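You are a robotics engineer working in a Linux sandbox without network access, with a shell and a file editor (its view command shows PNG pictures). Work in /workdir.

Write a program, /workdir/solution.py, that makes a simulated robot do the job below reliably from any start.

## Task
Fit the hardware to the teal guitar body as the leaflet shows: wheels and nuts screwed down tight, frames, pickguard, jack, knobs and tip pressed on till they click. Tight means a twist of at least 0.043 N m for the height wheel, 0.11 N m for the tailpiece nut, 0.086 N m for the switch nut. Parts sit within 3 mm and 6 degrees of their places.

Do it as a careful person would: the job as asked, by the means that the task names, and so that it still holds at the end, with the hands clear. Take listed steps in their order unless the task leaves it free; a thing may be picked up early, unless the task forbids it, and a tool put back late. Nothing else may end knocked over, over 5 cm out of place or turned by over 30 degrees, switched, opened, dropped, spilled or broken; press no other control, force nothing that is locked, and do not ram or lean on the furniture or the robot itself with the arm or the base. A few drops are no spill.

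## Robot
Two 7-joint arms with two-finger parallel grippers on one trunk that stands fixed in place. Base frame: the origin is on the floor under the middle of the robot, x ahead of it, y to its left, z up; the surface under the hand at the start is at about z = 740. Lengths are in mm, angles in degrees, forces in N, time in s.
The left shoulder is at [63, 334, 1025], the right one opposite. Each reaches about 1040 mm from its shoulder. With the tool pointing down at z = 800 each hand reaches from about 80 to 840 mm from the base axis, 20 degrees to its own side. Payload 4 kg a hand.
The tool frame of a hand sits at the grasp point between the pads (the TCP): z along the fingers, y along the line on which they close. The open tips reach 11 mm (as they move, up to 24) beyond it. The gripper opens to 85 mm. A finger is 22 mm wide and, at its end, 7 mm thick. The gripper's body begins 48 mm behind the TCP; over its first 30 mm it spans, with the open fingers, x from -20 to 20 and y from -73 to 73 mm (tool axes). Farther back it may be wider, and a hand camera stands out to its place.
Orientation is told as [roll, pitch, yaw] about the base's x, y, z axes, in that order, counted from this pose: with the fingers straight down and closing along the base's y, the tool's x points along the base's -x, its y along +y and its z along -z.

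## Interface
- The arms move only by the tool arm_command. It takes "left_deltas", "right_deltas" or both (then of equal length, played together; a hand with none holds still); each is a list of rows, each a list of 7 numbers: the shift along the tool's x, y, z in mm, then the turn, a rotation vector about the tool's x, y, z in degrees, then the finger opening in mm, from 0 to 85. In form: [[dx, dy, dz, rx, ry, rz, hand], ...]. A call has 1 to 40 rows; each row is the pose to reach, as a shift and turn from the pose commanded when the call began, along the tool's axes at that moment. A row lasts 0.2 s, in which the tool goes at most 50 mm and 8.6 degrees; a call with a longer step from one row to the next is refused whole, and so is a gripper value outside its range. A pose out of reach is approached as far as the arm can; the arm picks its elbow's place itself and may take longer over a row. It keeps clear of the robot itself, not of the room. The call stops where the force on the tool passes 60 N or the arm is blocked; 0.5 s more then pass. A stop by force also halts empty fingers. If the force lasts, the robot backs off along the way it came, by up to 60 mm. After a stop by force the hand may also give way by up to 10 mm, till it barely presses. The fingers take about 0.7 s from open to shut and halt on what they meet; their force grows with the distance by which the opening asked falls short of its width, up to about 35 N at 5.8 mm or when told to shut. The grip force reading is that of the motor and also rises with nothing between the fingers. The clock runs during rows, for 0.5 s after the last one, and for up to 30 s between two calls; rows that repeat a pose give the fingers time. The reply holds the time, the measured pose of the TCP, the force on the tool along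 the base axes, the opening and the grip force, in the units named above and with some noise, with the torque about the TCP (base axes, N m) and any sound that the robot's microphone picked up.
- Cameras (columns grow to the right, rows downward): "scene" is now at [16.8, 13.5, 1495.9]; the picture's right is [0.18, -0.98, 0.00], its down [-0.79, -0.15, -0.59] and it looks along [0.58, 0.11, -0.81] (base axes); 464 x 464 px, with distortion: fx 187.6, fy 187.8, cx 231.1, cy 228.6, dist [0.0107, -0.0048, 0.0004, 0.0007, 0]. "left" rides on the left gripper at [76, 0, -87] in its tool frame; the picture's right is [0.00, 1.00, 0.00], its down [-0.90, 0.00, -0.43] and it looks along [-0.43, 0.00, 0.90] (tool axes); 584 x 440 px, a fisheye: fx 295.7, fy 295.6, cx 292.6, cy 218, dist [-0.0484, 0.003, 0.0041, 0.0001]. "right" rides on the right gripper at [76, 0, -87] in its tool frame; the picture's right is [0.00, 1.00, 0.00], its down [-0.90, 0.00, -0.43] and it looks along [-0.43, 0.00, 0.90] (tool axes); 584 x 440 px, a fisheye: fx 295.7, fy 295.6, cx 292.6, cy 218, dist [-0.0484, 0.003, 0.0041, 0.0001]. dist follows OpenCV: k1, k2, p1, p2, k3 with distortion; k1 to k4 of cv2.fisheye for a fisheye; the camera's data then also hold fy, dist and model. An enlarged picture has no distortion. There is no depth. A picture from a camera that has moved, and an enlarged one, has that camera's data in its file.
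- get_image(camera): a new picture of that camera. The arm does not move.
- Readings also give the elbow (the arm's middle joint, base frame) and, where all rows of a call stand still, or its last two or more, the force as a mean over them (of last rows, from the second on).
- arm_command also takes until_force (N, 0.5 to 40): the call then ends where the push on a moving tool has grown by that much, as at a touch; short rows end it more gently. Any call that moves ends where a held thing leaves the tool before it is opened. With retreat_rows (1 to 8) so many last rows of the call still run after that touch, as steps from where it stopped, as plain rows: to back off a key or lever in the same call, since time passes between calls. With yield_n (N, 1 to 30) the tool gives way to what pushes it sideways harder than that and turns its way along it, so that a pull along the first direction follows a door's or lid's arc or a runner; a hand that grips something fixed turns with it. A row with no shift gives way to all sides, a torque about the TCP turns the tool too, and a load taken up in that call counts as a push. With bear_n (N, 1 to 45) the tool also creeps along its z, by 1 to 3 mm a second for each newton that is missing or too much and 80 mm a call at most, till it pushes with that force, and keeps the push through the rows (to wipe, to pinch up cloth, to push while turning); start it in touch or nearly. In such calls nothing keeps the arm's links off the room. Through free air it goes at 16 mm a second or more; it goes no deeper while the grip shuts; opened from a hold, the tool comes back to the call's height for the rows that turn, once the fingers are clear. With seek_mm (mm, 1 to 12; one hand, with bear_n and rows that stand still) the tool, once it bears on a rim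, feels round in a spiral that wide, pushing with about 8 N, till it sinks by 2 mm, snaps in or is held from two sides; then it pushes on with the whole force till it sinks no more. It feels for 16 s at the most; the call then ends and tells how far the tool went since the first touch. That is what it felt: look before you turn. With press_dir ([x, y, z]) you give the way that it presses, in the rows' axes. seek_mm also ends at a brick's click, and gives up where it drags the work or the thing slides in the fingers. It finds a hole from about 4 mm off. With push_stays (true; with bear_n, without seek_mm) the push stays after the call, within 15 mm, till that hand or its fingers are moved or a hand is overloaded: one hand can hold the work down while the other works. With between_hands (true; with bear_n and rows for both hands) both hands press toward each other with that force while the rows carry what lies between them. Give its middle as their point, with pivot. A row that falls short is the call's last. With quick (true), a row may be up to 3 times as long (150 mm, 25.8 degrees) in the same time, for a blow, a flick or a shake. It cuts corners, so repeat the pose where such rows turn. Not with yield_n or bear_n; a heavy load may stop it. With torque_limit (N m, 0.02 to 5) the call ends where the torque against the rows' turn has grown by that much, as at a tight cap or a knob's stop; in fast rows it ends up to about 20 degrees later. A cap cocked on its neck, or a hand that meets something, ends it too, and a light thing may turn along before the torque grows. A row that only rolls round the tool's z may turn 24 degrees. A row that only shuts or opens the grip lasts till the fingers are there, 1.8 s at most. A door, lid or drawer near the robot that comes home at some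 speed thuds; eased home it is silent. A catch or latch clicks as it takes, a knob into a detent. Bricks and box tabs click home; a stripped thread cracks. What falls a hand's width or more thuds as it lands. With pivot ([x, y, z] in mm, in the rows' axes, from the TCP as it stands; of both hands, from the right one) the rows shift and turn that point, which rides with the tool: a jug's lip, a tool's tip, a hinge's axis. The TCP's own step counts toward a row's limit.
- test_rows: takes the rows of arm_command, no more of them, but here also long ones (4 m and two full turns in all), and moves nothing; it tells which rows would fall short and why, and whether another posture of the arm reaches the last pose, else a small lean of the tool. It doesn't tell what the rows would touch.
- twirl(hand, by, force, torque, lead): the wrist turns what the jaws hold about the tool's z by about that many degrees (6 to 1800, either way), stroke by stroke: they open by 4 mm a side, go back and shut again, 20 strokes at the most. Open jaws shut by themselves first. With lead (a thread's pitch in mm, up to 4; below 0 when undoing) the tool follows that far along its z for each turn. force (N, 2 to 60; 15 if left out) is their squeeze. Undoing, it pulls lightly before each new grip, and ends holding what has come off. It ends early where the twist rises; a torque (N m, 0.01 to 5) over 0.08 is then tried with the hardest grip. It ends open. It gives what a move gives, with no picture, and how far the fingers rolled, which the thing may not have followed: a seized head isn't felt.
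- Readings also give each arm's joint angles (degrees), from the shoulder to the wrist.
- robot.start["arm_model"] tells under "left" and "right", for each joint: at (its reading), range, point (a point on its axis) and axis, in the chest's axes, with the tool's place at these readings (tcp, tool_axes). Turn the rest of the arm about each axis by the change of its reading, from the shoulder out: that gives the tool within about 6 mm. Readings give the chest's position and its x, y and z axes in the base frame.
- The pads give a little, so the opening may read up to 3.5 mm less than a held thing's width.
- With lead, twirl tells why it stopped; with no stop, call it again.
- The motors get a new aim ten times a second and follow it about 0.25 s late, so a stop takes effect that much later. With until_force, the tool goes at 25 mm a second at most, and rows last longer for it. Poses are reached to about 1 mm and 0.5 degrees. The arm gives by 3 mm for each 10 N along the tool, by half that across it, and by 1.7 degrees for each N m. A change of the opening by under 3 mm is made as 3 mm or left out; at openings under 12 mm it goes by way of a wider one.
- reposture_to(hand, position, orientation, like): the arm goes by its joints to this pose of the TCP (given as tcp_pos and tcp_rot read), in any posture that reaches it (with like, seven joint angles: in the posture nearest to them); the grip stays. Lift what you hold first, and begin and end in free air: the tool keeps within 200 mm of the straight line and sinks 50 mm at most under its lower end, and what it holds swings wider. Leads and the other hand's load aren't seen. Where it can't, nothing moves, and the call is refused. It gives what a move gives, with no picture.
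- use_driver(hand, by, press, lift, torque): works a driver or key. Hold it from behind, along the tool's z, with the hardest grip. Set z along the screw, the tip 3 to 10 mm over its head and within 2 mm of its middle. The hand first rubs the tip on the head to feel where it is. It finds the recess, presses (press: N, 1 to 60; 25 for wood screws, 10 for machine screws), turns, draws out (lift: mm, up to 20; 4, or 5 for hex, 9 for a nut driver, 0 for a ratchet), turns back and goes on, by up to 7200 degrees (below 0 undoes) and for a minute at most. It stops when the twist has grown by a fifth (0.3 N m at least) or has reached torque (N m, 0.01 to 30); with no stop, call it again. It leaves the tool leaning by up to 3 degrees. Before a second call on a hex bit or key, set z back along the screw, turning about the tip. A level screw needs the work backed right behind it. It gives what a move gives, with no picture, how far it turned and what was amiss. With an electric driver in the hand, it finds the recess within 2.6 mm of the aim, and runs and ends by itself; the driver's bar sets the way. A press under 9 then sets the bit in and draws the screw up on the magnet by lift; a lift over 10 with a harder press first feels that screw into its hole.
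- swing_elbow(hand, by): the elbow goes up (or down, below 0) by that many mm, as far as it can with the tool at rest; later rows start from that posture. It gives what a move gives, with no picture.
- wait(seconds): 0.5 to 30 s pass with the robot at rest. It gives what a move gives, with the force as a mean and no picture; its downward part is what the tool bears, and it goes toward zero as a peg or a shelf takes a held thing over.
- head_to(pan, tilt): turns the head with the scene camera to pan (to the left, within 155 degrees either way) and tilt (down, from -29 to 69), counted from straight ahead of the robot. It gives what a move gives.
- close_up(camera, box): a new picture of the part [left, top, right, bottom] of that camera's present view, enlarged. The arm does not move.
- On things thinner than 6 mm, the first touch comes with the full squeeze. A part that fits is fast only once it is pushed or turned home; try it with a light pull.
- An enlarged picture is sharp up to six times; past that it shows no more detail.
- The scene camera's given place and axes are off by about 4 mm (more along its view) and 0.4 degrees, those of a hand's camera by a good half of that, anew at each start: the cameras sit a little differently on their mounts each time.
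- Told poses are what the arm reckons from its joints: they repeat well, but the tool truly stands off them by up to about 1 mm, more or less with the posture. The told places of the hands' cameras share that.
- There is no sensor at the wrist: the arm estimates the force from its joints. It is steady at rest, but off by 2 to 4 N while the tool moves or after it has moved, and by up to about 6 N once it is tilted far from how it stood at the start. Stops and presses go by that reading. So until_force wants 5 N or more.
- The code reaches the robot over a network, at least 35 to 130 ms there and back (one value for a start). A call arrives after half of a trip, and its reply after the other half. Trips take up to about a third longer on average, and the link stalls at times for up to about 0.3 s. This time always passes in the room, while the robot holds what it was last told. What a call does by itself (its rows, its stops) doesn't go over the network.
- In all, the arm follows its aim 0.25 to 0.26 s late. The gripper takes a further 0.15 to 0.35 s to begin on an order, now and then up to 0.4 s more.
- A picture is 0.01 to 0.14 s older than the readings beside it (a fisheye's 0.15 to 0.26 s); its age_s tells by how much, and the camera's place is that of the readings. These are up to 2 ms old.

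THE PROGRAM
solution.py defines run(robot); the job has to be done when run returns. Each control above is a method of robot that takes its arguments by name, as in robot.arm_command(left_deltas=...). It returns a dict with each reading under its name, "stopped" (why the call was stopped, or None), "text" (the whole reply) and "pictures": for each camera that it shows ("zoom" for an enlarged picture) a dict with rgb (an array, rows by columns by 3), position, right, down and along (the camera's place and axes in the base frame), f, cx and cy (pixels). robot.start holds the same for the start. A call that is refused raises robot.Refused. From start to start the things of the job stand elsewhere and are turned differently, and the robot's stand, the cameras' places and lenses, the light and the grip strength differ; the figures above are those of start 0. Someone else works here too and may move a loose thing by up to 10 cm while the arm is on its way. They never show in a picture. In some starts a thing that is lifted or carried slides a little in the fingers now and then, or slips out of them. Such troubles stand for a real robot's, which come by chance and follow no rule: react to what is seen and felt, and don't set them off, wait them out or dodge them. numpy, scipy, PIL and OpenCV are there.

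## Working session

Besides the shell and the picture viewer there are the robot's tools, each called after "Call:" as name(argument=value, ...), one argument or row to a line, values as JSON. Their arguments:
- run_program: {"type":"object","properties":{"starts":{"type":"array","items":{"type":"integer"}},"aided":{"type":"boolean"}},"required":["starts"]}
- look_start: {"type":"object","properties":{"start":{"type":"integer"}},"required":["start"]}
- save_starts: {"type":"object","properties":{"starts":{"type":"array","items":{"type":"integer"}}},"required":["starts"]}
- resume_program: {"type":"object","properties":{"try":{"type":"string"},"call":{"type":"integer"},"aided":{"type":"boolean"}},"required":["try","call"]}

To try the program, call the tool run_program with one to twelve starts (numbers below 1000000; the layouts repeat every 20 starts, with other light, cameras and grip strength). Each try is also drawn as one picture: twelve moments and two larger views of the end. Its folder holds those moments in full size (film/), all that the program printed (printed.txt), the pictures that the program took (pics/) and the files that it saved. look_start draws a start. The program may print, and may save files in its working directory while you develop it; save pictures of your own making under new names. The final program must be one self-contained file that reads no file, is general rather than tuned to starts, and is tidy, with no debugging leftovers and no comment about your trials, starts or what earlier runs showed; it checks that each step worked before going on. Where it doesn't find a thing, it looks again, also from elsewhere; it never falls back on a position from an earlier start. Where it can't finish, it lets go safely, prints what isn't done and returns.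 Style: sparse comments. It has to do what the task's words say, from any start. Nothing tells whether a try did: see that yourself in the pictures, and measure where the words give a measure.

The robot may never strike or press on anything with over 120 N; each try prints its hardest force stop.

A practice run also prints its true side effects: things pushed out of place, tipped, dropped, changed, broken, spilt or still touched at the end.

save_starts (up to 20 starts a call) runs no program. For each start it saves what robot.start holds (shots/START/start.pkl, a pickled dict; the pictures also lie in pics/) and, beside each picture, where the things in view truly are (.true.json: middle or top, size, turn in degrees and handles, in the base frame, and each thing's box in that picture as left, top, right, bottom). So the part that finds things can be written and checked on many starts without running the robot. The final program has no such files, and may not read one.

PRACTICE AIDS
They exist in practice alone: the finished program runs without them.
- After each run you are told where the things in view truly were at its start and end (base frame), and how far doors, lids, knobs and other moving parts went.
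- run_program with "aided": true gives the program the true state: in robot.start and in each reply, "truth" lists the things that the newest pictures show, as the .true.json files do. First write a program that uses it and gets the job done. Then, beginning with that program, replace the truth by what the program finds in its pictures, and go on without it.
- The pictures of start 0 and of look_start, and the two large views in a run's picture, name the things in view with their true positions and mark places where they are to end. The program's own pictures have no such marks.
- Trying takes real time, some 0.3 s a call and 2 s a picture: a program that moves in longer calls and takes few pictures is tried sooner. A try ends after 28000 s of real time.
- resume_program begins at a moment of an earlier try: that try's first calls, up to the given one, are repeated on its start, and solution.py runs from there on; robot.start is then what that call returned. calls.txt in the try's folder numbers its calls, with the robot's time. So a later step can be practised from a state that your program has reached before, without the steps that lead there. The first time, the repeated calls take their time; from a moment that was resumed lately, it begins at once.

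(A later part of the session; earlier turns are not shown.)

```bash
cd /workdir/dev; cat p1_vision.py p2_models.py
```

```text
"""Fits the hardware to the teal guitar body, step by step as the leaflet shows."""
import functools
import itertools
import re

import cv2
import numpy as np
from scipy.spatial import ConvexHull
from scipy.spatial.transform import Rotation

# ---------------------------------------------------------------- geometry

FLIP = np.diag([-1.0, 1.0, -1.0])
UP = np.array([0.0, 0.0, 1.0])


def turn(vector):
    return Rotation.from_rotvec(vector, degrees=True).as_matrix()


def turn_of(matrix):
    return Rotation.from_matrix(matrix[:3, :3]).as_rotvec(degrees=True)


def pose(place=(0, 0, 0), yaw=0.0, axes=None):
    result = np.eye(4)
    result[:3, :3] = turn([0, 0, yaw]) if axes is None else axes
    result[:3, 3] = place
    return result


def inverse(frame):
    return pose(-frame[:3, :3].T @ frame[:3, 3], axes=frame[:3, :3].T)


def carry(frame, points):
    return np.asarray(points, float) @ frame[:3, :3].T + frame[:3, 3]


def raised(frame, by):
    return pose([0, 0, by]) @ frame


def swung(frame, angles):
    return [frame @ pose(yaw=angle) for angle in angles]


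def yaw_of(frame):
    return np.degrees(np.arctan2(frame[1, 0] - frame[0, 1], frame[0, 0] + frame[1, 1]))


def tilt_of(frame):
    return np.degrees(np.arccos(np.clip(frame[2, 2], -1, 1)))


def angle_between(a, b):
    return norm(turn_of(inverse(a) @ b))


def wrap(angle, period=360.0):
    return (angle + period / 2) % period - period / 2


def norm(vectors):
    return np.linalg.norm(vectors, axis=-1)


def unit(vectors):
    return vectors / (norm(vectors)[..., None] + 1e-12)


def heading(angle):
    return np.stack([np.cos(np.radians(angle)), np.sin(np.radians(angle))], -1)


def at_height(points, z):
    points = np.asarray(points, float)
    return np.concatenate([points, np.full_like(points[..., :1], z)], -1)


def circle(radius, at=(0, 0)):
    return radius * heading(np.arange(0, 360, 7.5)) + at


def oblong(length, width, radius=0.0, at=(0, 0)):
    corners = np.array([[1, 1], [-1, 1], [-1, -1], [1, -1]]) * [length / 2 - radius, width / 2 - radius]
    if not radius:
        return corners + at
    return np.vstack([c + radius * heading(90 * i + np.linspace(1, 89, 8)) for i, c in enumerate(corners)]) + at


def depth_in(outline, point):
    return cv2.pointPolygonTest(np.float32(outline), (float(point[0]), float(point[1])), True)


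def hull_of(points):
    return cv2.convexHull(np.float32(points[:, :2]))[:, 0].astype(float)


def grid(xs, ys):
    return np.array([(x, y) for x in xs for y in ys], float)


def spread(outline, gap):
    """Points along an outline and all over its inside."""
    inner = grid(*map(np.arange, outline.min(0), outline.max(0), (gap, gap)))
    sides = [np.linspace(a, b, int(norm(b - a) / gap) + 1, False) for a, b in zip(outline, np.roll(outline, -1, 0))]
    return np.vstack([*sides, inner[[depth_in(outline, point) > 0 for point in inner]]])


def cheapest_first(options):
    return sorted(options, key=lambda option: option[0])


def best_of(results):
    return max(results, key=lambda result: result[0])


def traced(loop, flat):
    """Points and tangents of a closed line, spread evenly along its flat image."""
    lengths = norm(np.roll(flat, -1, 0) - flat)
    ends = np.cumsum(lengths)
    count = int(np.clip(5 * np.sqrt(ends[-1]), 8, 160))
    along = (np.arange(count) + 0.5) * ends[-1] / count
    i = np.searchsorted(ends, along)
    sides = (np.roll(loop, -1, 0) - loop)[i]
    return loop[i] + sides * (1 - (ends[i] - along) / lengths[i])[:, None], unit(sides)


class Shape:
    """Edges to look for, round solids whose contours are edges too, and the convex blocks that hide edges."""

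    def __init__(self):
        self.points, self.tangents = np.zeros((0, 3)), np.zeros((0, 3))
        self.blocks, self.rounds = [], []

    def add(self, points, tangents):
        self.points = np.vstack([self.points, points])
        self.tangents = np.vstack([self.tangents, np.broadcast_to(tangents, np.shape(points))])
        return self

    def line(self, a, b, count):
        return self.add(np.linspace(a, b, count), unit(np.subtract(b, a)))

    def rim(self, outline, z):
        return self.add(*traced(at_height(outline, z), outline))

    def solid(self, corners):
        faces = np.unique(ConvexHull(corners).equations.round(5), axis=0)
        self.blocks.append((faces[:, :3], -faces[:, 3] - 0.1, corners))
        return self

    def block(self, outline, bottom, top):
        return self.solid(np.vstack([at_height(outline, bottom), at_height(outline, top)]))

    def slab(self, outline, bottom, top):
        return self.block(outline, bottom, top).rim(outline, bottom).rim(outline, top)

    def contour(self, layers):
        self.rounds.append(np.vstack([at_height(outline, z) for outline, z in layers]))
        return self

    def lathe(self, profile, rims=(), at=(0, 0)):
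        """A round solid and its sharp rims, both given as (radius, height) pairs."""
        self.contour((circle(radius, at), z) for radius, z in profile)
        for radius, z in rims:
            self.rim(circle(radius, at), z)
        return self.solid(self.rounds[-1][::3])

    def join(self, other, frame):
        axes, place = frame[:3, :3], frame[:3, 3]
        self.blocks += [(planes @ axes.T, limits + planes @ axes.T @ place, carry(frame, corners))
                        for planes, limits, corners in other.blocks]
        self.rounds += [carry(frame, corners) for corners in other.rounds]
        return self.add(carry(frame, other.points), other.tangents @ axes.T)

    def only(self, wanted):
        shape, keep = Shape(), np.array([wanted(point) for point in self.points], bool)
        shape.blocks, shape.rounds = self.blocks, [corners for corners in self.rounds if wanted(corners.mean(0))]
        return shape.add(self.points[keep], self.tangents[keep])

    def hides(self, points, eye):
        hidden = np.zeros(len(points), bool)
        rays = unit(eye - points)
        for planes, limits, corners in self.blocks:
            middle = corners.mean(0)
            near = np.flatnonzero(norm(np.cross(middle - points, rays)) < norm(corners - middle).max())
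            rate = rays[near] @ planes.T
            crossing = (limits - points[near] @ planes.T) / np.where(abs(rate) < 1e-9, 1e-9, rate)
            enter = np.where(rate <= -1e-9, crossing, 0).max(1, initial=0)
            leave = np.where(rate > -1e-9, crossing, np.inf).min(1, initial=np.inf)
            hidden[near] |= (enter < leave) & (enter < norm(eye - points[near]))
        return hidden

    def edges(self, eye):
        lines = [(self.points, self.tangents)]
        for corners in self.rounds:
            sight = corners.mean(0) - eye
            flat = np.float32(unit(corners - eye) @ np.linalg.svd(sight[None])[2][1:].T * norm(sight))
            loop = cv2.convexHull(flat, returnPoints=False)[:, 0]
            lines.append(traced(corners[loop], flat[loop]))
        points, tangents = map(np.vstack, zip(*lines))
        seen = ~self.hides(points, eye)
        return points[seen], tangents[seen]

    def corners(self):
        return np.vstack([corners for _, _, corners in self.blocks])

    def skin(self):
        tops = [corners[corners[:, 2] == corners[:, 2].max()] for _, _, corners in self.blocks]
        return np.vstack([self.corners(), *(at_height(spread(top[:, :2], 5), top[0, 2]) for top in tops)])


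# ---------------------------------------------------------------- pictures

def project(picture, camera, points):
    local = carry(inverse(camera), points)
    if picture.get("model") == "fisheye":
        off = norm(local[..., :2]) + 1e-9
        angle = np.arctan2(off, local[..., 2])
        bent = angle * np.polyval([*picture["dist"][::-1], 1], angle ** 2)
        flat = local[..., :2] * (bent / off)[..., None]
    else:
        flat = local[..., :2] / np.maximum(local[..., 2:], 1e-3)
    return flat * [picture["f"], picture.get("fy", picture["f"])] + [picture["cx"], picture["cy"]]


def told_camera(picture):
    return pose(picture["position"], axes=np.array([picture[k] for k in ("right", "down", "along")]).T)


def patch(middle, half):
    return at_height(oblong(*np.broadcast_to(half, 2) * 2, 0, middle[:2]), middle[2])


def enlarge(robot, name, lens, camera, points):
    size = np.array(lens["rgb"].shape[1::-1])
    spots = project(lens, camera, points).clip(0, size)
    half = min(max(np.ptp(spots, axis=0).max() / 2, 44), size[1] / 2)
    middle = np.clip((spots.min(0) + spots.max(0)) / 2, half, size - half)
    box = [int(edge) for edge in (*(middle - half), *(middle + half))]
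    return robot.close_up(camera=name, box=box)["pictures"]["zoom"]


class Plan:
    """A picture redrawn on a level plane: rows run along x, columns along y."""

    def __init__(self, picture, camera, middle, half, grain, blockers=()):
        self.eye, self.z, self.grain, self.blockers = camera[:3, 3], middle[2], float(grain), list(blockers)
        self.origin = np.subtract(middle[:2], half)
        rows, columns = (np.broadcast_to(half, 2) * 2 / grain).astype(int)
        rgb = picture["rgb"]
        shrink = norm(np.diff(project(picture, camera, [middle, np.add(middle, [0, grain, 0])]), axis=0))[0]
        if shrink > 1.3:
            rgb = cv2.GaussianBlur(rgb, (0, 0), min(0.4 * shrink, 5))
        cells = np.moveaxis(np.mgrid[:rows, :columns], 0, -1)
        source = project(picture, camera, self.spot(cells)).clip(-9, 9999).astype(np.float32)
        self.rgb = cv2.remap(rgb, source, None, cv2.INTER_LINEAR, borderMode=cv2.BORDER_REPLICATE)
        self.valid = ((source > 2) & (source < np.array(rgb.shape[1::-1]) - 3)).all(-1)
        level = np.log(self.rgb.astype(np.float32) + 14)
        mix = np.float32([[0.33, 0.34, 0.33], [1.2, -1.2, 0], [0, 1.0, -1.0]])
        self.tone = cv2.GaussianBlur(cv2.transform(level, mix), (0, 0), 0.9)
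        self.slopes = [cv2.Sobel(self.tone, -1, *order, scale=0.125) for order in ((0, 1), (1, 0))]
        self.maps = {}

    def spot(self, cells, z=None):
        points = at_height(self.origin + np.asarray(cells) * self.grain, self.z)
        return points if z is None else self.eye + (points - self.eye) * (z - self.eye[2]) / (self.z - self.eye[2])

    def cell(self, points):
        rays = points - self.eye
        return (self.eye[:2] + rays[..., :2] * (self.z - self.eye[2]) / rays[..., 2:] - self.origin) / self.grain

    def sample(self, image, cells):
        return cv2.remap(image, np.float32(cells[..., ::-1]), None, cv2.INTER_LINEAR)

    def shows(self, points):
        cells = self.cell(points).round().astype(int)
        seen = ((cells >= 2) & (cells < np.array(self.valid.shape) - 2)).all(1)
        seen[seen] = self.valid[tuple(cells[seen].T)]
        for shape, frame in self.blockers:
            back = inverse(frame)
            seen &= ~shape.hides(carry(back, points), carry(back, self.eye))
        return seen

    def edges(self, shape, frame):
        points, tangents = shape.edges(carry(inverse(frame), self.eye))
        seen = self.shows(carry(frame, points))
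        return points[seen], tangents[seen]

    def normals(self, frame, points, tangents):
        cells = self.cell(carry(frame, points))
        return cells, unit(self.cell(carry(frame, points + 0.1 * tangents)) - cells) @ [[0, -1], [1, 0]]

    def edge_maps(self, stride, pad):
        if (stride, pad) not in self.maps:
            a, b = self.slopes
            aa, ab, bb = (cv2.blur((p * q).sum(-1), (3, 3)) for p, q in ((a, a), (a, b), (b, b)))
            across = [np.sqrt(abs(c * c * aa + 2 * c * s * ab + s * s * bb))
                      for c, s in np.float32(heading(np.arange(8) * 22.5))]
            floor = 1.5 * np.median(across[0][self.valid]) if self.valid.any() else 0
            kernel = np.ones((stride | 1, stride | 1), np.uint8)
            sharp = [np.maximum(across[k] - 0.7 * across[k - 4] - floor, 0) * self.valid for k in range(8)]
            self.maps[stride, pad] = np.array([np.pad(cv2.dilate(e / (e + 0.025), kernel), pad) for e in sharp])
        return self.maps[stride, pad]

    def scan(self, shape, frames, reach, step):
        """The (score, frame) pairs that match best among the frames, each shifted level by up to reach."""
        stride = max(1, round(step / self.grain))
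        count = int(np.ceil(reach / self.grain / stride))
        pad = count * stride
        maps = self.edge_maps(stride, pad)
        totals, heights = np.zeros((len(frames), 2 * count + 1, 2 * count + 1), np.float32), np.full(len(frames), self.z)
        for n, frame in enumerate(frames):
            points, tangents = self.edges(shape, frame)
            if len(points) >= 12:
                cells, normals = self.normals(frame, points, tangents)
                ways = np.round(np.arctan2(normals[:, 1], normals[:, 0]) * 8 / np.pi).astype(int) % 8
                for way, (i, j) in zip(ways.tolist(), cells.round().astype(int).tolist()):
                    totals[n] += maps[way, i:i + 2 * pad + 1:stride, j:j + 2 * pad + 1:stride]
                totals[n] /= len(points) + 3
                heights[n] = carry(frame, points)[:, 2].mean()
        best, found = totals.max(0), []
        peaks = np.argwhere(best >= cv2.dilate(best, np.ones((7, 7), np.uint8)))
        for i, j in peaks[np.argsort(-best[tuple(peaks.T)])[:3]]:
            n = totals[:, i, j].argmax()
            scale = stride * self.grain * (self.eye[2] - heights[n]) / (self.eye[2] - self.z)
            found.append((float(best[i, j]), pose([(i - count) * scale, (j - count) * scale, 0]) @ frames[n]))
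        return found

    def nearest_edges(self, cells, normals, span):
        span = max(span / self.grain, 2.0)
        offsets = np.arange(-np.ceil(span) - 1, np.ceil(span) + 1.1, 0.5)
        across = 0
        for aside in (-1.5, 0, 1.5):
            line = (cells + aside * normals[:, ::-1] * [1, -1])[:, None] + offsets[:, None] * normals[:, None]
            across = across + sum(self.sample(self.slopes[k], line) * normals[:, k, None, None] for k in (0, 1)) / 3
        strength = norm(across)
        before, here, after = strength[:, :-2], strength[:, 1:-1], strength[:, 2:]
        clear = here ** 2 / (here ** 2 + 0.02 ** 2)
        merit = clear * here ** 0.3 * (here > before) * (here >= after) * np.exp(-(offsets[1:-1] / span) ** 2)
        pick = (np.arange(len(cells)), merit.argmax(1))
        bend = np.minimum(before[pick] - 2 * here[pick] + after[pick], -1e-9)
        found = offsets[1:-1][pick[1]] + np.clip(0.25 * (before[pick] - after[pick]) / bend, -0.5, 0.5)
        return found * self.grain, clear[pick] * (merit[pick] > 0)


def fit(sights, frame, slack, spans=(1.5, 1.0, 0.6, 0.4, 0.3), about=(0, 0, 0), prior=None):
    """Moves the frame till the edges of each (plan, shape) lie on the picture's.

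    Gives the frame and its support: the share of edges that are met, for each way that they face.
    """
    pivot, unpivot = pose(about), pose(-np.array(about, float))
    prior = frame if prior is None else prior
< truncated lines 355-382 >
...he middle of its foot, x along its length. The body's frame sits on its
# top face between the bridge posts, y toward the tail. A hand's frame has z up and the camera behind.

TABLE = 740.0
BODY_HEIGHT = 47.0
OUTLINE = np.array([
    (-114, 169), (-134, 153), (-143, 139), (-151, 117), (-154, 91), (-154, 53), (-150, 22), (-125, -57),
    (-124, -89), (-127, -155), (-125, -174), (-120, -188), (-112, -198), (-105, -200), (-69, -190),
    (-49, -190), (-42, -196), (-37, -208), (-30, -215), (28, -216), (43, -207), (63, -207), (102, -227),
    (114, -226), (126, -211), (131, -188), (127, -137), (116, -81), (116, -54), (122, -27), (148, 43),
    (152, 74), (148, 113), (137, 139), (126, 153), (106, 168), (75, 181), (52, 185), (20, 187),
    (-54, 185), (-89, 179)], float)
GUARD_OUTLINE = np.array([(59.7, 11.7), (48.4, 25.1), (20.1, 28.1), (-36.2, 21.6), (-57.4, 10.4), (-64.2, -7),
                          (-60, -26.8), (61.7, -26.8)])
POSTS = [(-37, 0), (37, 0)]
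STUDS = [(-41, 50), (41, 50)]
SHAFTS = [(-103, 9.5 + 44 * k) for k in range(4)]
CAVITIES = [(0, -50), (0, -136)]
GUARD_PINS = [(-78, -67), (-78, -142)]
JACK_HOLE = (75, 128)
SWITCH = (88, -147)
HOLLOWS = [*(oblong(69, 37, 0, at) for at in CAVITIES), oblong(56, 50, 0, (0, -193)), circle(7, JACK_HOLE)]
MAT = oblong(350, 468, 0, (0, -16))
LEAFLET_BASE = oblong(193, 420, 0, (96.5, 0))
LEAFLET_SLOPE = pose([0, 0, 8], axes=turn([0, -60, 0]))
GAPE = 12.0  # how much wider than a part the fingers open
APPROACH = 75.0  # a hand stops this far short of a part to look at it
STEEPEST = 57  # the most that a hand leans
DETOUR = 16.0  # the cost of having to set a part down and take it anew


def body_shape():
    shape = Shape().rim(circle(7.15, JACK_HOLE), 0)
    for spots, radius, foot, bevel, crown in (
            (POSTS, 6, 0, 1.35, (5.5, 2)), (POSTS, 2, 2, 23.5, (1, 25)),
            (STUDS, 8, 0, 2.35, (7.5, 3)), (STUDS, 4, 3, 17.5, (3, 19)),
            (GUARD_PINS, 6, 0, 5.5, (5.6, 6)), (GUARD_PINS, 2, 6, 10, (1, 11)),
            ([SWITCH], 6, 0, 8.8, (5.1, 10)), ([SWITCH], 2, 10, 23, (1, 24)), (SHAFTS, 3, 0, 13, (2, 14))):
        for at in spots:
            shape.lathe([(radius, foot), (radius, bevel), crown], [crown], at)
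    for at in CAVITIES:
        shape.rim(oblong(69.1, 37.1, 0, at), 0)
    for side in (-28, 28):
        shape.line([side, -170, 0], [side, -208, 0], 14)
    return shape.line([-25, -168, 0], [25, -168, 0], 18)


def leaflet_shape():
    sheet = Shape().rim(oblong(297, 420, 0, (148.5, 0)), 0)
    for x in (93.5, 180, 266):
        sheet.line([x, -195, 0], [x, 195, 0], 30)
    for y in (-99, 0, 99):
        sheet.line([10, y, 0], [262, y, 0], 24)
    return Shape().join(sheet, LEAFLET_SLOPE)


def tailpiece_shape():
    shape = Shape().slab(oblong(103.6, 19.8, 9.9), 0, 4.8).block(oblong(58, 17.5, 2), 4.8, 14.5)
    for x in (-41, 41):
        shape.rim(circle(4.4, (x, 0)), 4.9)
    return shape.rim(oblong(58.6, 17.6, 2), 14)


def bridge_shape():
    shape = Shape().slab(oblong(88, 14.6, 7.3), 0, 9.7)
    for x in (-37, 37):
        shape.rim(circle(2.5, (x, 0)), 9.9)
    for k in range(6):
        saddle = oblong(8.2, 2.4, 0, ((k - 2.5) * 10.3, 0))
        shape.block(saddle, 9.7, 13.5).rim(saddle, 13.5)
    return shape


def pickup_shape():
    shape = Shape().slab(oblong(65.6, 35.4, 3), 0, 1.5)
    for y in (-9, 9):
        coil = oblong(68, 17.6, 8.8, (0, y))
        shape.block(coil, 1.5, 25).rim(coil, 24.9).contour([(coil, 1.5), (coil, 24.9)])
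        for k in range(6):
            shape.rim(circle(2.2, ((k - 2.5) * 10.2, y)), 25.3)
    return shape


def frame_shape():
    shape = Shape()
    for z in (0.1, 7.6):
        shape.rim(oblong(89, 46.1, 2.8), z).rim(oblong(69.6, 37.3), z)
    for side in (-1, 1):
        shape.block(oblong(85, 4.2, 0, (0, side * 20.8)), 0, 7.6).block(oblong(9.6, 42, 0, (side * 39.6, 0)), 0, 7.6)
    return shape


def holed(outline, thickness, radius, holes):
    shape = Shape().slab(outline, 0, thickness)
    for x in holes:
        shape.rim(circle(radius, (x, 0)), thickness)
    return shape


def washer(radius, bore, foot, top, bevel):
    crown = (radius - bevel, top)
    return [(radius, foot + bevel / 2), (radius, top - bevel), crown], [crown, (bore, top)]


def cap(radius, bore, shoulder, crown, rims):
    profile = [(radius - 0.5, 0), (radius, 0.5), (radius, shoulder), crown]
    return Shape().lathe(profile, [(bore, 0), *rims])


def jack_shape():
    shape = Shape().lathe([(6.8, 0), (6.8, 11)], [(6.8, 0)])
    shape.lathe([(12.3, 11), (12.3, 12.4), (11.7, 13)], [(12.3, 11), (11.7, 13)])
    return shape.lathe(*washer(8, 3.7, 13, 21.9, 0.6)).rim(circle(3.1), 21.9)


def tip_depth(opening):
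    return 24.1 - 57 * (1 - np.sqrt(1 - ((opening - 12) / 114) ** 2))


def gripper_shape(opening):
    shape, tip = Shape(), -tip_depth(opening)
    for side in (-1, 1):
        pad, seam, back = (side * (opening / 2 + out) for out in (0, 1.55, 6.6))
        shape.line([-11, seam, tip + 3.3], [-11, back - side, tip + 3.3], 16)
        shape.line([-11, seam, tip + 37.2], [-11, back - side, tip + 37.2], 8)
        shape.line([-11, back, tip + 5], [-11, back, tip + 35], 16)
        shape.line([-11, seam, tip + 5], [-11, seam, tip + 35], 16)
        shape.line([10.9, pad, tip + 5], [10.9, pad, tip + 25], 12)
        shape.line([-7, pad, tip], [7, pad, tip], 10)
        shape.block(oblong(22, 7, 0, (0, pad + side * 3.5)), tip, tip + 38)
        shape.block(oblong(16, 15, 0, (0, pad + side * 7.5)), tip + 6, tip + 38)
        shape.block(oblong(40, 30, 0, (0, pad + side * 15)), tip + 36, 50)
    return shape.block(oblong(36, 140), 52, 80)


def hand_boxes(shut, wide):
    """The room that a hand needs as it shuts: spans along x and |y|, and the lowest z."""
    tip, inner, outer = -tip_depth(shut), shut / 2, wide / 2
    return [(-11, 11, inner, outer + 7, tip), (-8, 8, inner, outer + 15, tip + 6), (-20, 20, 0, outer + 32, tip + 36),
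            (-20, 20, 0, 73, 40), (-48, 48, 0, 48, 70), (-105, 0, 0, 28, 60)]


def clearance(frame, boxes, points):
    x, y, z = carry(inverse(frame), points).T
    return min(np.max([x0 - x, x - x1, y0 - abs(y), abs(y) - y1, z0 - z], 0).min(initial=99)
               for x0, x1, y0, y1, z0 in boxes)


def lowest(frame, boxes):
    return carry(frame, [(x, y, z0) for x0, x1, _, y1, z0 in boxes for x in (x0, x1) for y in (-y1, y1)])[:, 2].min()


def pinches(holds, grip, ledge, roll_cost):
    """Yields (cost, hand frame, width) for grips from above; a round thing, taken from any side, needs no roll."""
    spins, rolls = ((0, 180), range(-9, 10, 3)) if roll_cost else (range(0, 360, 15), [0])
    for (along, yaw, width, cost), spin, pitch, roll in itertools.product(holds, spins, range(-39, 40, 3), rolls):
        droop = np.sin(np.radians([abs(pitch), abs(roll)])) @ [11, width / 2 + 7]
        tips = pose([along, 0, max(grip, ledge + droop)], yaw + spin)
        hand = tips @ pose(axes=turn([roll, 0, 0]) @ turn([0, pitch, 0])) @ pose(UP * tip_depth(width))
        yield cost + abs(pitch) + abs(roll) * roll_cost, hand, width


def crosswise(width, near, far):
    """Holds across a long part: at its middle and, at a cost, toward either end."""
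    return [(along, 0, width, cost) for along, cost in ((0, 0), (near, 10), (-near, 10), (far, 20), (-far, 20))]


class Kind:
    def __init__(self, name, shape, width, height, grip, period=0, holds=(), ledge=1.0, stand=0.0, tilts=(),
                 thumbs=0, boss=0, tint=None, match=0.57):
        self.name, self.shape, self.width, self.height = name, shape, width, height
        self.grip = grip  # height of the fingertips over its foot
        self.period = period  # the turn after which it looks the same, 0 if round
        self.holds = holds or [(0, 0, width, 0)]  # place along it, turn of the hand, width, cost
        self.ledge = ledge  # the fingertips' corners stay this far over the ground
        self.stand = stand  # height of the stand that it comes on
        self.tilts = (0, *tilts)  # turns about its x at which it comes to rest
        self.thumbs, self.boss = thumbs, boss  # the opening of the fingers that press it, and what rises between them
        self.tint = tint or (lambda light, red, yellow: True)
        self.match = match  # the least score of its edges in a close look
        self.skin = shape.skin()
        self.radius = max(norm(self.skin[:, :2]).max(), height / 2)
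        self.grain = max(0.1, (self.radius + 12) / 260)
        self.hull = hull_of(self.skin)
        self.outline = shape.only(lambda point: not period or depth_in(self.hull, point) < 2)
        self.rests = [pose(stand * UP)] * bool(stand) + [self.rest(tilt) for tilt in self.tilts]

    def rest(self, tilt):
        """Its frame when it lies on the ground at a tilt, its middle over the origin."""
        frame = pose(axes=turn([tilt, 0, 0])) @ pose(-UP * self.height / 2)
        return raised(frame, -carry(frame, self.skin)[:, 2].min())

    def turns(self, spot, rest, gap):
        """Its frames at a rest on a spot, turned all round in steps that move its rim by gap."""
        period = 360 if abs(rest[2, 2]) < 0.9 else self.period or 1
        return [frame @ rest for frame in swung(spot, wrap(np.arange(0, period, np.degrees(gap / self.radius)), period))]

    @functools.cache
    def grasps(self, stand):
        """Ways to hold it when it stands upright, as (cost, hand frame, width), the cheapest first."""
        return cheapest_first(pinches(self.holds, self.grip, self.ledge - stand, self.period and (3 if stand else 25)))

    @functools.cache
    def rescues(self, tilt):
        """Ways to hold it when it lies toppled: the cheap ones can set it down at a lesser tilt, the others shift it."""
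        rest, goal = self.rest(tilt), min(other for other in self.tilts if other >= tilt - 90)
        width, length, _ = np.ptp(carry(rest, self.skin), axis=0)
        found = [(cost, inverse(rest) @ hand, span)
                 for cost, hand, span in pinches([(0, 0, length, DETOUR + 3), (0, 90, width, DETOUR)], 2, 1, 3)]
        waist = self.skin[self.skin[:, 0] > width / 2 - 1]
        waist, boxes = np.insert(spread(hull_of(waist[:, 1:]), 1.5), 0, 0, 1), hand_boxes(width, width + GAPE)
        shifts = np.insert(grid(range(-12, 13), np.arange(-12, 16, 0.5)), 1, 0, 1)
        for spin, pitch in itertools.product((-90, 90), np.arange(tilt - goal - STEEPEST, STEEPEST + 1, 3)):
            tips = pose(UP * self.height / 2, axes=turn([pitch - tilt, 0, 0]) @ turn([0, 0, spin]))
            hand = tips @ pose(UP * tip_depth(width))
            x, _, z = (carry(inverse(tips), waist) - shifts[:, None]).T
            cover = np.minimum(11 - abs(x), z).clip(0, 3).mean(0) / 3
            for frame, least in ((rest @ hand, 0.8), (self.rest(goal) @ hand, -1)):
                cover *= min(lowest(frame, boxes) - least, lowest(frame, boxes[2:]) - 5) + shifts @ frame[2, :3] > 0
            best = np.argmax(cover - norm(shifts) / 100)
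            if cover[best] > 0.15:
                cost = max(pitch, tilt - goal - pitch) / 30 + 5 * (1 - cover[best])
                found += [(cost, pose(yaw=yaw) @ hand @ pose(shifts[best]), width)
                          for yaw in (range(0, 360, self.period or 30) if tilt == 180 else [0])]
        return cheapest_first(found)


class Site:
    """Where a part goes. Its foot passes the height entry, slides on to caught and ends at seat."""

    def __init__(self, kind, at, entry, caught, seat, yaw=0, clicks=False, pitch=0.0, twist=0.0, squeeze=0.0):
        self.kind, self.at, self.yaw = kind, at, yaw
        self.entry, self.caught, self.seat = entry, caught, seat
        self.clicks, self.pitch, self.twist, self.squeeze = clicks, pitch, twist, squeeze

    def frame(self, height):
        return pose([*self.at, height], self.yaw)


BODY_SKIN = np.vstack([at_height(spread(OUTLINE, 8), 0), body_shape().skin()])
LEAFLET_SKIN = np.array([(x, y, min(10 + 1.74 * x, 268)) for x, y in spread(LEAFLET_BASE, 12)])
LEAFLET_BULK = Shape().solid(np.vstack([LEAFLET_SKIN, at_height(LEAFLET_BASE, 0)]) * 1.07 - [7, 0, 0])


def chrome(light, red, yellow):
    return yellow < 0.55


def gold(light, red, yellow):
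    return yellow > 0.55


def amber(light, red, yellow):
    return red > 0.52 and yellow > 0.6


TAILPIECE = Kind("tailpiece", tailpiece_shape(), 20, 16, 1.5, period=180, match=0.53, holds=crosswise(20, 16, 40))
BRIDGE = Kind("bridge", bridge_shape(), 15, 14, 2, period=180, holds=crosswise(15, 20, 35))
PICKUP = Kind("pickup", pickup_shape(), 36, 25.5, 15, period=180, tilts=(90, 180),
              holds=[*crosswise(36, 10, 20), (0, 90, 68, 6)])
FRAME = Kind("pickup frame", frame_shape(), 46, 8, 2, period=180, thumbs=39,
             holds=[*crosswise(46, 25, 38), (-39.7, 90, 10, 6), (39.7, 90, 10, 6)])
PLATE = Kind("control plate", holed(oblong(166.4, 32.3, 16.15), 2.2, 3.3, (-66, -22, 22, 66)), 32, 2, -2, period=180,
             ledge=-0.5, stand=12, holds=crosswise(32, 44, 66))
GUARD = Kind("pickguard", holed(GUARD_OUTLINE, 2.8, 2.3, (-37.5, 37.5)), 54, 3, -3, period=360,
             ledge=-0.5, stand=12, thumbs=12,
             holds=[(17, 0, 55, 0), (-20, 0, 51, 10), (32, 0, 55, 10), (-38, 0, 49, 20), (48, 0, 53, 20)])
RING = Kind("switch ring", holed(circle(16.85), 2, 6.45, [0]), 33, 2, -2, ledge=-0.5, stand=12)
WHEEL = Kind("height wheel", Shape().lathe(*washer(8.75, 2.3, 0, 7.9, 0.35)), 17, 8, 1.5)
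NUT = Kind("tailpiece nut", cap(8.85, 4.3, 10.6, (7.1, 13.2), [(7.1, 13.2)] * 2), 18, 14, 3, tilts=(90, 180),
           tint=chrome, match=0.5)
KNOB = Kind("knob", cap(9.4, 3.3, 15.8, (7.1, 18.3), [(8.9, 0)]), 19, 19, 4, tilts=(90, 180), tint=gold)
SWITCH_NUT = Kind("switch nut", Shape().lathe(*washer(9.75, 6.2, 0, 7.9, 0.35)), 19, 8, 1.5, tint=chrome, match=0.54)
TIP = Kind("switch tip", cap(5.5, 2.3, 14.5, (4.05, 17.3), [(5, 0), (4.05, 17.3)]), 11, 18, 5, tilts=(90, 180),
           tint=amber)
JACK = Kind("jack", jack_shape(), 16, 22, 15, ledge=13.3, tilts=(63.5, 116, 180), thumbs=18, boss=9,
            tint=chrome, match=0.5)

STEPS = [
    Site(TAILPIECE, (0, 50), 19, 3, 3),
    *(Site(WHEEL, at, 25, 4.2, 2, pitch=0.7, twist=0.043, squeeze=4) for at in POSTS),
    Site(BRIDGE, (0, 0), 25, 10, 10),
    *(Site(NUT, at, 19, 16.5, 8.5, pitch=1.25, twist=0.11, squeeze=8) for at in STUDS),
    Site(PICKUP, CAVITIES[0], 0, -12, -12),
    Site(PICKUP, CAVITIES[1], 0, -12, -12),
    Site(GUARD, np.mean(GUARD_PINS, 0), 11, 7.5, 6, yaw=90, clicks=True),
    *(Site(FRAME, at, 13.5, 1.6, 0, clicks=True) for at in CAVITIES),
    Site(JACK, JACK_HOLE, 0, -5, -11, clicks=True),
    Site(PLATE, np.mean(SHAFTS, 0), 15, 3, 0, yaw=90),
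    *(Site(KNOB, at, 15, 4.2, 3, clicks=True) for at in SHAFTS),
    Site(RING, SWITCH, 24, 3, 0),
    Site(SWITCH_NUT, SWITCH, 24, 7.8, 2, pitch=1.0, twist=0.086, squeeze=8),
    Site(TIP, SWITCH, 24, 19.6, 15.5, clicks=True),
]
KINDS = list(dict.fromkeys(site.kind for site in STEPS))
```

```bash
cd /workdir/dev; tail -n 30 p1_vision.py; head -4 p2_models.py; cat p3_arm.py p4_bench.py
```

```text
    Gives the frame and its support: the share of edges that are met, for each way that they face.
    """
    pivot, unpivot = pose(about), pose(-np.array(about, float))
    prior = frame if prior is None else prior
    stiffness = np.diag(1 / np.maximum(slack, 1e-4) ** 2)
    edges = [(plan, *plan.edges(shape, frame)) for plan, shape in sights]
    edges = [edge for edge in edges if len(edge[1])]
    if sum(len(edge[1]) for edge in edges) < 10:
        return frame, np.zeros(1)
    for span in spans:
        found = []
        for plan, points, tangents in edges:
            cells, normals = plan.normals(frame, points, tangents)
            gap, weight = plan.nearest_edges(cells, normals, span)
            rate = np.stack([((plan.cell(carry(frame, points + 0.1 * axis)) - cells) * normals).sum(1)
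                             for axis in np.eye(3)], 1) * 10 * plan.grain
            found.append((np.hstack([rate, np.radians(np.cross(points - about, rate))]), normals, gap, weight))
        rows, normals, gaps, weights = map(np.concatenate, zip(*found))
        strayed = unpivot @ inverse(prior) @ frame @ pivot
        strayed = np.r_[strayed[:3, 3], turn_of(strayed)]
        change = np.zeros(6)
        scale = max(0.4 * span, 0.6 * edges[0][0].grain)
        for _ in range(5):
            trust = weights / (1 + ((gaps - rows @ change) / scale) ** 2) ** 2 / 0.4 ** 2
            change = np.linalg.solve(rows.T * trust @ rows + stiffness, rows.T @ (trust * gaps) - stiffness @ strayed)
        frame = frame @ pivot @ pose(change[:3], axes=turn(change[3:])) @ unpivot
    facing = (normals @ heading(np.arange(0, 180, 15)).T) ** 4
    return frame, weights * (abs(gaps - rows @ change) < 2 * scale) @ facing / (facing.sum(0) + 1)


# ---------------------------------------------------------------- the kit
# A part's frame sits at the middle of its foot, x along its length. The body's frame sits on its
# top face between the bridge posts, y toward the tail. A hand's frame has z up and the camera behind.

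# ---------------------------------------------------------------- the arms

class Setback(Exception):
    """A step did not go as planned."""


def attitude(yaw, lean=(0, 0)):
    """A hand's axes, its fingers leaning from the vertical toward the level vector lean (degrees)."""
    return turn([lean[1], -lean[0], 0]) @ turn([0, 0, yaw])


def lean_of(frame):
    vector = turn_of(frame[:3, :3] @ turn([0, 0, -yaw_of(frame)]))
    return np.array([-vector[1], vector[0]])


def between(start, goal, step=40.0, angle=7.0):
    shift, spin = goal[:3, 3] - start[:3, 3], turn_of(inverse(start) @ goal)
    count = int(max(norm(shift) / step, norm(spin) / angle)) + 1
    return [pose(start[:3, 3] + shift * k / count, axes=start[:3, :3] @ turn(spin * k / count))
            for k in range(1, count + 1)]


def around(points, place, radius):
    return points[norm(points[:, :2] - place[:2]) < radius]


class Arm:
    UPPER_ARM, FOREARM, WRIST = 421.0, 314.0, 310.0
    HOME_JOINTS = [-60, 18, 0, 88, 0, 74, -90]

    def __init__(self, robot, side, heard):
        self.robot, self.side, self.sign = robot, side, 1 if side == "left" else -1
        joints = robot.start["arm_model"][side]["point"]
        self.shoulder = np.add(robot.start["chest position"], [*joints[0][:2], joints[1][2]])
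        self.home = pose(self.shoulder + [200, self.sign * 350, 0], self.sign * -30)
        self.opening, self.heard, self.settled = 85.0, heard, True
        self.load, self.span = None, 0.0  # the held part, placed in the hand's frame, and its width
        self.lost = None
        self.note(robot.start)
        self.track()
        self.lens = robot.start["pictures"][side]
        self.mount = inverse(self.frame) @ told_camera(self.lens)

    def note(self, reply):
        read = {key[len(self.side) + 1:]: value for key, value in reply.items() if key.startswith(self.side + "_")}
        self.frame = pose(read["tcp_pos"], axes=Rotation.from_euler("xyz", read["tcp_rot"], degrees=True).as_matrix())
        self.width, self.joints = read["gripper_width"], read["joint angles"]
        self.force, self.moment = np.array(read["wrist_force"]), np.array(read["moment"])
        for line in reply["text"].splitlines():
            if line.startswith("heard"):
                self.heard += re.findall("snap|click|pop|crack|thud", line)
        return reply

    def track(self, goal=None):
        """Estimates the commanded pose, from which rows count and about which the hand scatters."""
        if goal is not None and goal is self.aim:
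            return
        miss = None if goal is None else inverse(goal) @ self.frame
        if miss is None or norm(miss[:3, 3]) > 3 or norm(turn_of(miss)) > 1.2:
            self.aim, self.doubt = self.frame, np.ones(2)
        else:
            self.doubt += [self.doubt[1] * (norm(goal[:3, 3] - self.aim[:3, 3]) / 115) ** 2 + 0.02, 0.02]
            self.doubt /= self.doubt + 1
            self.aim = goal @ pose(self.doubt[0] * miss[:3, 3], axes=turn(self.doubt[1] * turn_of(miss)))

    def send(self, frames, opening=None, touching=False, **options):
        openings = np.broadcast_to(self.opening if opening is None else np.clip(opening, 0, 85), len(frames))
        steps = [inverse(self.aim) @ frame for frame in frames]
        rows = np.array([[*FLIP @ step[:3, 3], *FLIP @ turn_of(step), gap] for step, gap in zip(steps, openings)])
        reply = self.note(self.robot.arm_command(**{self.side + "_deltas": rows.tolist()}, **options))
        self.opening, self.settled = openings[-1], False
        if touching or norm(self.force) > 6:
            self.aim = frames[-1]
        self.track(None if reply["stopped"] else frames[-1])
        if self.load and (self.width < 3 or "left the tool" in str(reply["stopped"])):
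            self.lost, self.load = Part(self.load.kind, self.frame @ self.load.frame), None
            raise Setback(f"the {self.lost.kind.name} slipped from the fingers")
        return reply["stopped"]

    def follow(self, frames, opening=None):
        while frames:
            turned = np.cumsum(list(map(angle_between, [self.aim] + frames, frames)))
            count = min(37, np.searchsorted(turned, 160))
            stopped = self.send(between(self.aim, frames[0], 48, 8.4)[:-1] + frames[:count], opening)
            if stopped or norm(self.frame[:3, 3] - frames[count - 1][:3, 3]) > 12:
                raise Setback(f"the {self.side} arm fell short: {stopped or 'out of reach'}")
            frames = frames[count:]

    def move(self, goal, opening=None, step=40.0):
        self.follow(between(self.aim, goal, step) + [goal], opening)

    def feel(self, goal, force, step):
        """Moves toward the goal till it touches something; tells whether it did."""
        frames = between(self.aim, goal, step)
        return any(self.send(frames[n:n + 40], until_force=force) for n in range(0, len(frames), 40))

    def fingers(self, opening):
        self.send([self.aim] * 2, opening)

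    def settle(self):
        if not self.settled:
            self.note(self.robot.wait(seconds=0.5))
            self.settled = True

    def tangled(self):
        return self.joints[1] < -8 or self.joints[5] < 10 or max(abs(self.joints[2]), abs(self.joints[4])) > 110

    def untangle(self):
        self.note(self.robot.reposture_to(hand=self.side, position=self.home[:3, 3].tolist(),
                                          orientation=[0, 0, float(yaw_of(self.home))], like=self.HOME_JOINTS))
        self.track()

    def twist(self, place):
        """The torque about the upright through a place; its error holds still only while the arm does."""
        return (self.moment + np.cross(self.frame[:3, 3] - place, self.force) / 1000)[2]

    def boxes(self, opening):
        boxes = hand_boxes(0, max(opening, self.width))
        if self.load:
            skin = self.load.skin()
            boxes.append((skin[:, 0].min(), skin[:, 0].max(), 0, abs(skin[:, 1]).max(), skin[:, 2].min()))
        return boxes

    def polar(self, frame):
        """Bearing and distance from the shoulder, height, the wrist's roll (0 to 360) and the lean."""
        out = frame[:2, 3] - self.shoulder[:2]
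        bearing = np.degrees(np.arctan2(out[1], out[0]))
        return np.array([bearing, norm(out), frame[2, 3], (yaw_of(frame) - bearing) % 360, *lean_of(frame)])

    def outward(self, place):
        return unit(np.asarray(place[:2]) - self.shoulder[:2])

    def strain(self, frame):
        return abs(self.polar(frame)[3] - 180)

    def effort(self, frame):
        return (self.strain(frame) / 100) ** 3 + abs(self.polar(frame)[3] - self.polar(self.aim)[3]) / 120

    def stretch(self, frame):
        return norm(carry(frame, [0, 0, self.WRIST]) - self.shoulder)

    def reaches(self, frame):
        """Whether the arm gets there with its elbow up and its wrist well within its ranges."""
        wrist = carry(frame, [0, 0, self.WRIST]) - self.shoulder
        stretch, bearing = norm(wrist), np.degrees(np.arctan2(wrist[1], wrist[0]))
        if not 265 < stretch < 722 or self.sign * bearing < -60 or self.strain(frame) > 150:
            return False
        slope = np.arcsin(wrist[2] / stretch) - np.arccos(
            (stretch ** 2 + self.FOREARM ** 2 - self.UPPER_ARM ** 2) / (2 * stretch * self.FOREARM))
        forearm, above = (np.r_[np.cos(angle) * heading(bearing), np.sin(angle)] @ frame[:3, :3]
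                          for angle in (slope, slope + np.pi / 2))
        bend, roll = np.degrees([np.arccos(-forearm[2]), np.arctan2(forearm[1], -forearm[0])])
        return 22 < bend < 113 and above[2] > -0.15 * norm(forearm[:2]) and abs(roll) < 160

    def works_at(self, frame):
        return all(map(self.reaches, (frame, raised(frame, APPROACH), frame @ pose(APPROACH * UP))))

    def route(self, start, goal, step):
        """An arc round the shoulder, on which the wrist does not roll through its stop."""
        first, last = self.polar(start), self.polar(goal)
        by_joint = 180 - self.sign * self.joints[6]
        if self.strain(start) > 150:
            first[3] = by_joint + wrap(first[3] - by_joint)
        change = last - first
        length = norm([np.radians(change[0]) * max(first[1], last[1]), change[1], change[2]])
        count = int(max(length / step, np.hypot(change[0] + change[3], norm(change[4:])) / 7.8)) + 1
        return [pose([*(self.shoulder[:2] + distance * heading(bearing)), z], axes=attitude(bearing + roll, lean))
                for bearing, distance, z, roll, *lean in np.linspace(first, last, count + 1)[1:]]

    def picture(self, points=None):
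        self.settle()
        if points is None:
            return self.robot.get_image(camera=self.side)["pictures"][self.side]
        return enlarge(self.robot, self.side, self.lens, self.frame @ self.mount, points)

    def look(self, middle, half, grain, zoom=True, blockers=()):
        picture = self.picture(patch(middle, half) if zoom else None)
        return Plan(picture, self.frame @ self.mount, middle, half, grain,
                    [(gripper_shape(self.width), self.frame), *blockers])

    def calibrate(self):
        """Finds how the camera sits on the hand from where it sees the open fingers."""
        fingers, sights = gripper_shape(85.3), []
        for y in (-52, 52):
            middle = np.array([10.0, y, -10])
            picture = self.picture(carry(self.frame, patch(middle, (30, 26))))
            sights.append((Plan(picture, self.mount, middle, 36, 0.12), fingers))
        guesses = [plan.scan(fingers, [pose([0, 0, z]) for z in (-4, 0, 4)], 12, 0.5)[0][1] for plan, _ in sights]
        fits = [fit(sights, guess, [5, 5, 5, 0.15, 0.15, 0.15], (2.5, 1.5, 1, 0.6, 0.4, 0.3, 0.3), prior=pose())
                for guess in guesses + [pose()]]
        support, found = best_of((support.mean(), found) for found, support in fits)
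        if support > 0.7:
            self.mount = inverse(found) @ self.mount
        return support > 0.7



# ---------------------------------------------------------------- the bench

class Part:
    def __init__(self, kind, frame):
        self.kind, self.frame = kind, frame
        self.paleness = np.inf  # measured while it stands as it came; one that was handled keeps its turn
        self.support = 1.0  # how well its edges were seen
        self.ready = True  # whether it is held well enough to be put in its place
        self.tried = []  # hand frames by which it could not be taken

    def middle(self):
        return carry(self.frame, [0, 0, self.kind.height / 2])

    def tilt(self):
        return min(self.kind.tilts, key=lambda tilt: abs(tilt - tilt_of(self.frame)))

    def skin(self):
        return carry(self.frame, self.kind.skin)

    def tone(self, plan):
        """Its lightness against the surroundings, its redness and its yellowness."""
        points = carry(self.frame, 0.8 * at_height(circle(self.kind.width / 2), self.kind.height))
        light, red, yellow = np.median(plan.sample(plan.tone, plan.cell(points)[None])[0], 0)
        return light - np.percentile(plan.tone[[0, -1], :, 0], 70), red, yellow

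    def covers(self, point):
        return depth_in(hull_of(self.skin()), point) > -5


def depth_on(frame, outline, place):
    return depth_in(outline, carry(inverse(frame), [*place[:2], frame[2, 3]]))


class Bench:
    """What has been seen so far, and the room that it leaves."""

    def __init__(self):
        self.body = self.mat = self.leaflet = None
        self.loose, self.stands, self.ground = [], [], []
        self.fitted, self.placed = [], None  # in the body's frame; the placed part is not fastened yet
        self.doubtful, self.refuted = [], []  # faint finds, and finds that were not borne out
        self.upset = set()  # kinds that may no longer lie the way they came

    def mounted(self):
        return self.fitted + [self.placed] * bool(self.placed)

    def shape(self):
        shape = body_shape()
        for part in self.mounted():
            shape.join(part.kind.shape, part.frame)
        return shape

    def floor(self, place):
        if depth_on(self.body, OUTLINE, place) > 0:
            return TABLE + BODY_HEIGHT
        return TABLE + 3 * (depth_on(self.mat, MAT, place) > 0)

    def stand(self, part):
        return part.kind.stand * (part.frame[2, 3] > self.floor(part.middle()) + 6)

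    def add(self, part):
        self.loose.append(part)
        self.ground.append(part.skin())
        if self.stand(part):
            self.stands.append(part.skin() * [1, 1, 0] + [0, 0, part.frame[2, 3] + 4])

    def refute(self, part):
        self.loose.remove(part)
        self.refuted.append(part)

    def trust(self, part):
        return part.support - 0.15 * sum(other.kind is part.kind and other.covers(part.middle()) for other in self.refuted)

    def taken(self, point):
        parts = self.loose + [Part(part.kind, self.body @ part.frame) for part in self.mounted() if not part.kind.stand]
        return any(part.covers(point) for part in parts)

    def screens(self, point, eye):
        point, eye = carry(inverse(self.leaflet), [point, eye])
        return LEAFLET_BULK.hides(point[None], eye)[0]

    def obstacles(self, without=None):
        if self.leaflet is None:
            return np.zeros((0, 3))
        on_body = np.vstack([BODY_SKIN, *(part.skin() for part in self.mounted())])
        stands = [stand for stand in self.stands if not (without and without.covers(stand.mean(0)))]
        return np.vstack([carry(self.body, on_body), carry(self.leaflet, LEAFLET_SKIN), *stands,
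                          *(part.skin() for part in self.loose if part is not without)])

    def free_spots(self, radius):
        """Level places with room for a part, within the stretch of table that is known to bear things."""
        known, obstacles = hull_of(np.vstack([carry(self.mat, at_height(MAT, 0)), *self.ground])), self.obstacles()
        for place in grid(*map(np.arange, known.min(0), known.max(0), (12, 12))):
            floor = self.floor(place)
            level = min(depth_in(known, place) + 8, abs(depth_on(self.mat, MAT, place)),
                        abs(depth_on(self.body, OUTLINE, place)),
                        *(-depth_on(self.body, hollow, place) for hollow in HOLLOWS))
            if level > radius + 8 and not (around(obstacles, place, radius + 15)[:, 2] > floor + 1.5).any():
                yield np.array([*place, floor])

    def way(self, arm, goal, opening):
        """Frames that lead a hand to the goal, clear of everything; a part is carried low."""
        boxes, obstacles = arm.boxes(opening), self.obstacles()
        room, step = (14, 30) if arm.load else (25, 45)
        ends = (arm.aim, goal)
        options = []
        for margin, pull in itertools.product((room, 3), (None, 0, 70, 140)):
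            if options and pull is None:
                break
            stops = list(ends)
            if pull is not None:
                distance = max(330, min(arm.polar(end)[1] for end in ends) - pull)
                stops[1:1] = [pose([*arm.outward(end[:3, 3]) * (distance - arm.polar(end)[1]), 0]) @ end for end in ends]
            level = [arm.aim] + [frame for a, b in zip(stops, stops[1:]) for frame in arm.route(a, b, step)]
            heights = []
            for frame in level:
                nearby = around(obstacles, frame[:3, 3], 260)
                lift = TABLE + 30 - lowest(frame, boxes)
                frame = raised(frame, lift if arm.load else max(lift, 0))
                gap = min(margin, *(norm(frame[:2, 3] - end[:2, 3]) / 6 for end in ends))
                while clearance(raised(frame, gap - margin), boxes, nearby) < gap:
                    frame = raised(frame, 6)
                heights.append(frame[2, 3])
            heights = np.array([max(heights[max(0, n - 1):n + 2]) for n in range(len(level))])
            heights = np.minimum(np.maximum.accumulate(heights), np.maximum.accumulate(heights[::-1])[::-1])
            frames = [arm.aim]
            for frame in [raised(frame, z - frame[2, 3]) for frame, z in zip(level, heights)] + [goal]:
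                frames += between(frames[-1], frame, step + 3, 8.2)
            if all(arm.stretch(frame) < max(728, arm.stretch(arm.aim) + 1) for frame in frames):
                options.append((len(frames) + heights.max() / 10, frames[1:]))
                if heights.max() < max(TABLE + 150, arm.aim[2, 3] + 1, goal[2, 3] + 1):
                    break
        if not options:
            raise Setback(f"the {arm.side} arm has no free way")
        return cheapest_first(options)[0][1]

    def vantage(self, arm, middle, height):
        """The (cost, hand frame) from which the arm's camera looks down on a place best."""
        options, obstacles = [(np.inf, None)], around(self.obstacles(), middle, 500)
        for lean in (0, 8, 16, 24, 32, -8, -16):
            for yaw in range(0, 360, 15):
                axes = attitude(yaw_of(self.body) + yaw, arm.outward(middle) * lean)
                sight = axes @ unit(np.array([0.2, 0, -1]))
                hand = pose(middle + sight * height / sight[2] - axes @ arm.mount[:3, 3], axes=axes)
                if arm.reaches(hand) and clearance(hand, arm.boxes(85), obstacles) > 35:
                    turning = abs(arm.polar(hand)[3] - arm.polar(arm.frame)[3])
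                    slant = np.degrees(np.arccos(-sight[2]))
                    options.append((slant + 0.3 * abs(wrap(yaw, 180)) + 0.3 * abs(lean) + 0.03 * turning, hand))
        return cheapest_first(options)[0]

    def standing(self, place, without=None):
        """The obstacles that stand higher than the floor around a place."""
        obstacles = around(self.obstacles(without), place, 300)
        return obstacles[obstacles[:, 2] > self.floor(place) + 1.5]

    def settings(self, arm, load, width, frames, drop=0):
        """Those of the frames at which the arm can set its load down, the easiest first."""
        obstacles, floor = self.standing(frames[0][:3, 3]), self.floor(frames[0][:3, 3])
        boxes, options = hand_boxes(width, width + 7), []
        for frame in frames:
            hand = frame @ inverse(load.frame)
            if tilt_of(hand) < STEEPEST + 3 and arm.works_at(hand):
                room = clearance(hand, boxes, obstacles)
                if room > 0.5 and lowest(hand, boxes) > floor - 2.5 - drop:
                    options.append((arm.effort(hand) + max(0, 5 - room), frame))
        return [frame for _, frame in cheapest_first(options)]

    def seatings(self, arm, load, width, site):
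        yaws = np.arange(0, 360, site.kind.period or 15) + (0 if site.kind.period else yaw_of(load.frame))
        return self.settings(arm, load, width, swung(self.body @ site.frame(site.caught), yaws))

    def marks(self, site):
        """The edges on the body that a site's part has to meet."""
        hull = carry(site.frame(0), at_height(site.kind.hull, 0))[:, :2]
        return self.shape().only(lambda point: depth_in(hull, point) > -3)

    def peek(self, arm, hand, site):
        """A frame near the given one, from which neither the load nor the fingers hide the site."""
        marks = carry(self.body, self.marks(site).points)
        screen = gripper_shape(arm.width).join(arm.load.kind.shape, arm.load.frame)
        options, obstacles = [], around(self.obstacles(), hand[:3, 3], 260)
        for shift in grid((0, 15, 30, 50), (0, -25, 25, -50, 50)):
            frame = pose(turn([0, 0, yaw_of(hand)]) @ [*shift, 0]) @ hand
            if not shift.any() or arm.reaches(frame) and clearance(frame, arm.boxes(0), obstacles) > 6:
                points = carry(inverse(frame), marks)
                seen = ~screen.hides(points, arm.mount[:3, 3]) & (project(arm.lens, arm.mount, points)[:, 1] > 5)
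                options.append((seen.mean() - norm(shift) / 200, frame))
        return best_of(options)[1]

    def grasp(self, arm, part, site):
        """The (cost, hand frame in the part's frame, width) by which the arm best takes a part for a site."""
        kind, tilt = part.kind, part.tilt()
        obstacles, floor = self.standing(part.middle(), part), self.floor(part.middle())
        best = (np.inf, None, 0)
        for cost, hold, width in kind.rescues(tilt) if tilt else kind.grasps(self.stand(part)):
            hand = part.frame @ hold
            if cost >= best[0]:
                break
            if not arm.works_at(hand):
                continue
            boxes = hand_boxes(width, width + GAPE)
            room = min(clearance(hand, boxes, obstacles), lowest(hand, boxes[2:]) - floor)
            cost += arm.effort(hand) + 3 * max(0, 5 - room)
            cost += 4 * sum(angle_between(hand, other) < 40 for other in part.tried)
            if room > 1 and cost < best[0]:
                cost += 0 if tilt or self.seatings(arm, Part(kind, inverse(hold)), width, site) else DETOUR
                best = cheapest_first([best, (cost, hold, width)])[0]
        return best
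```

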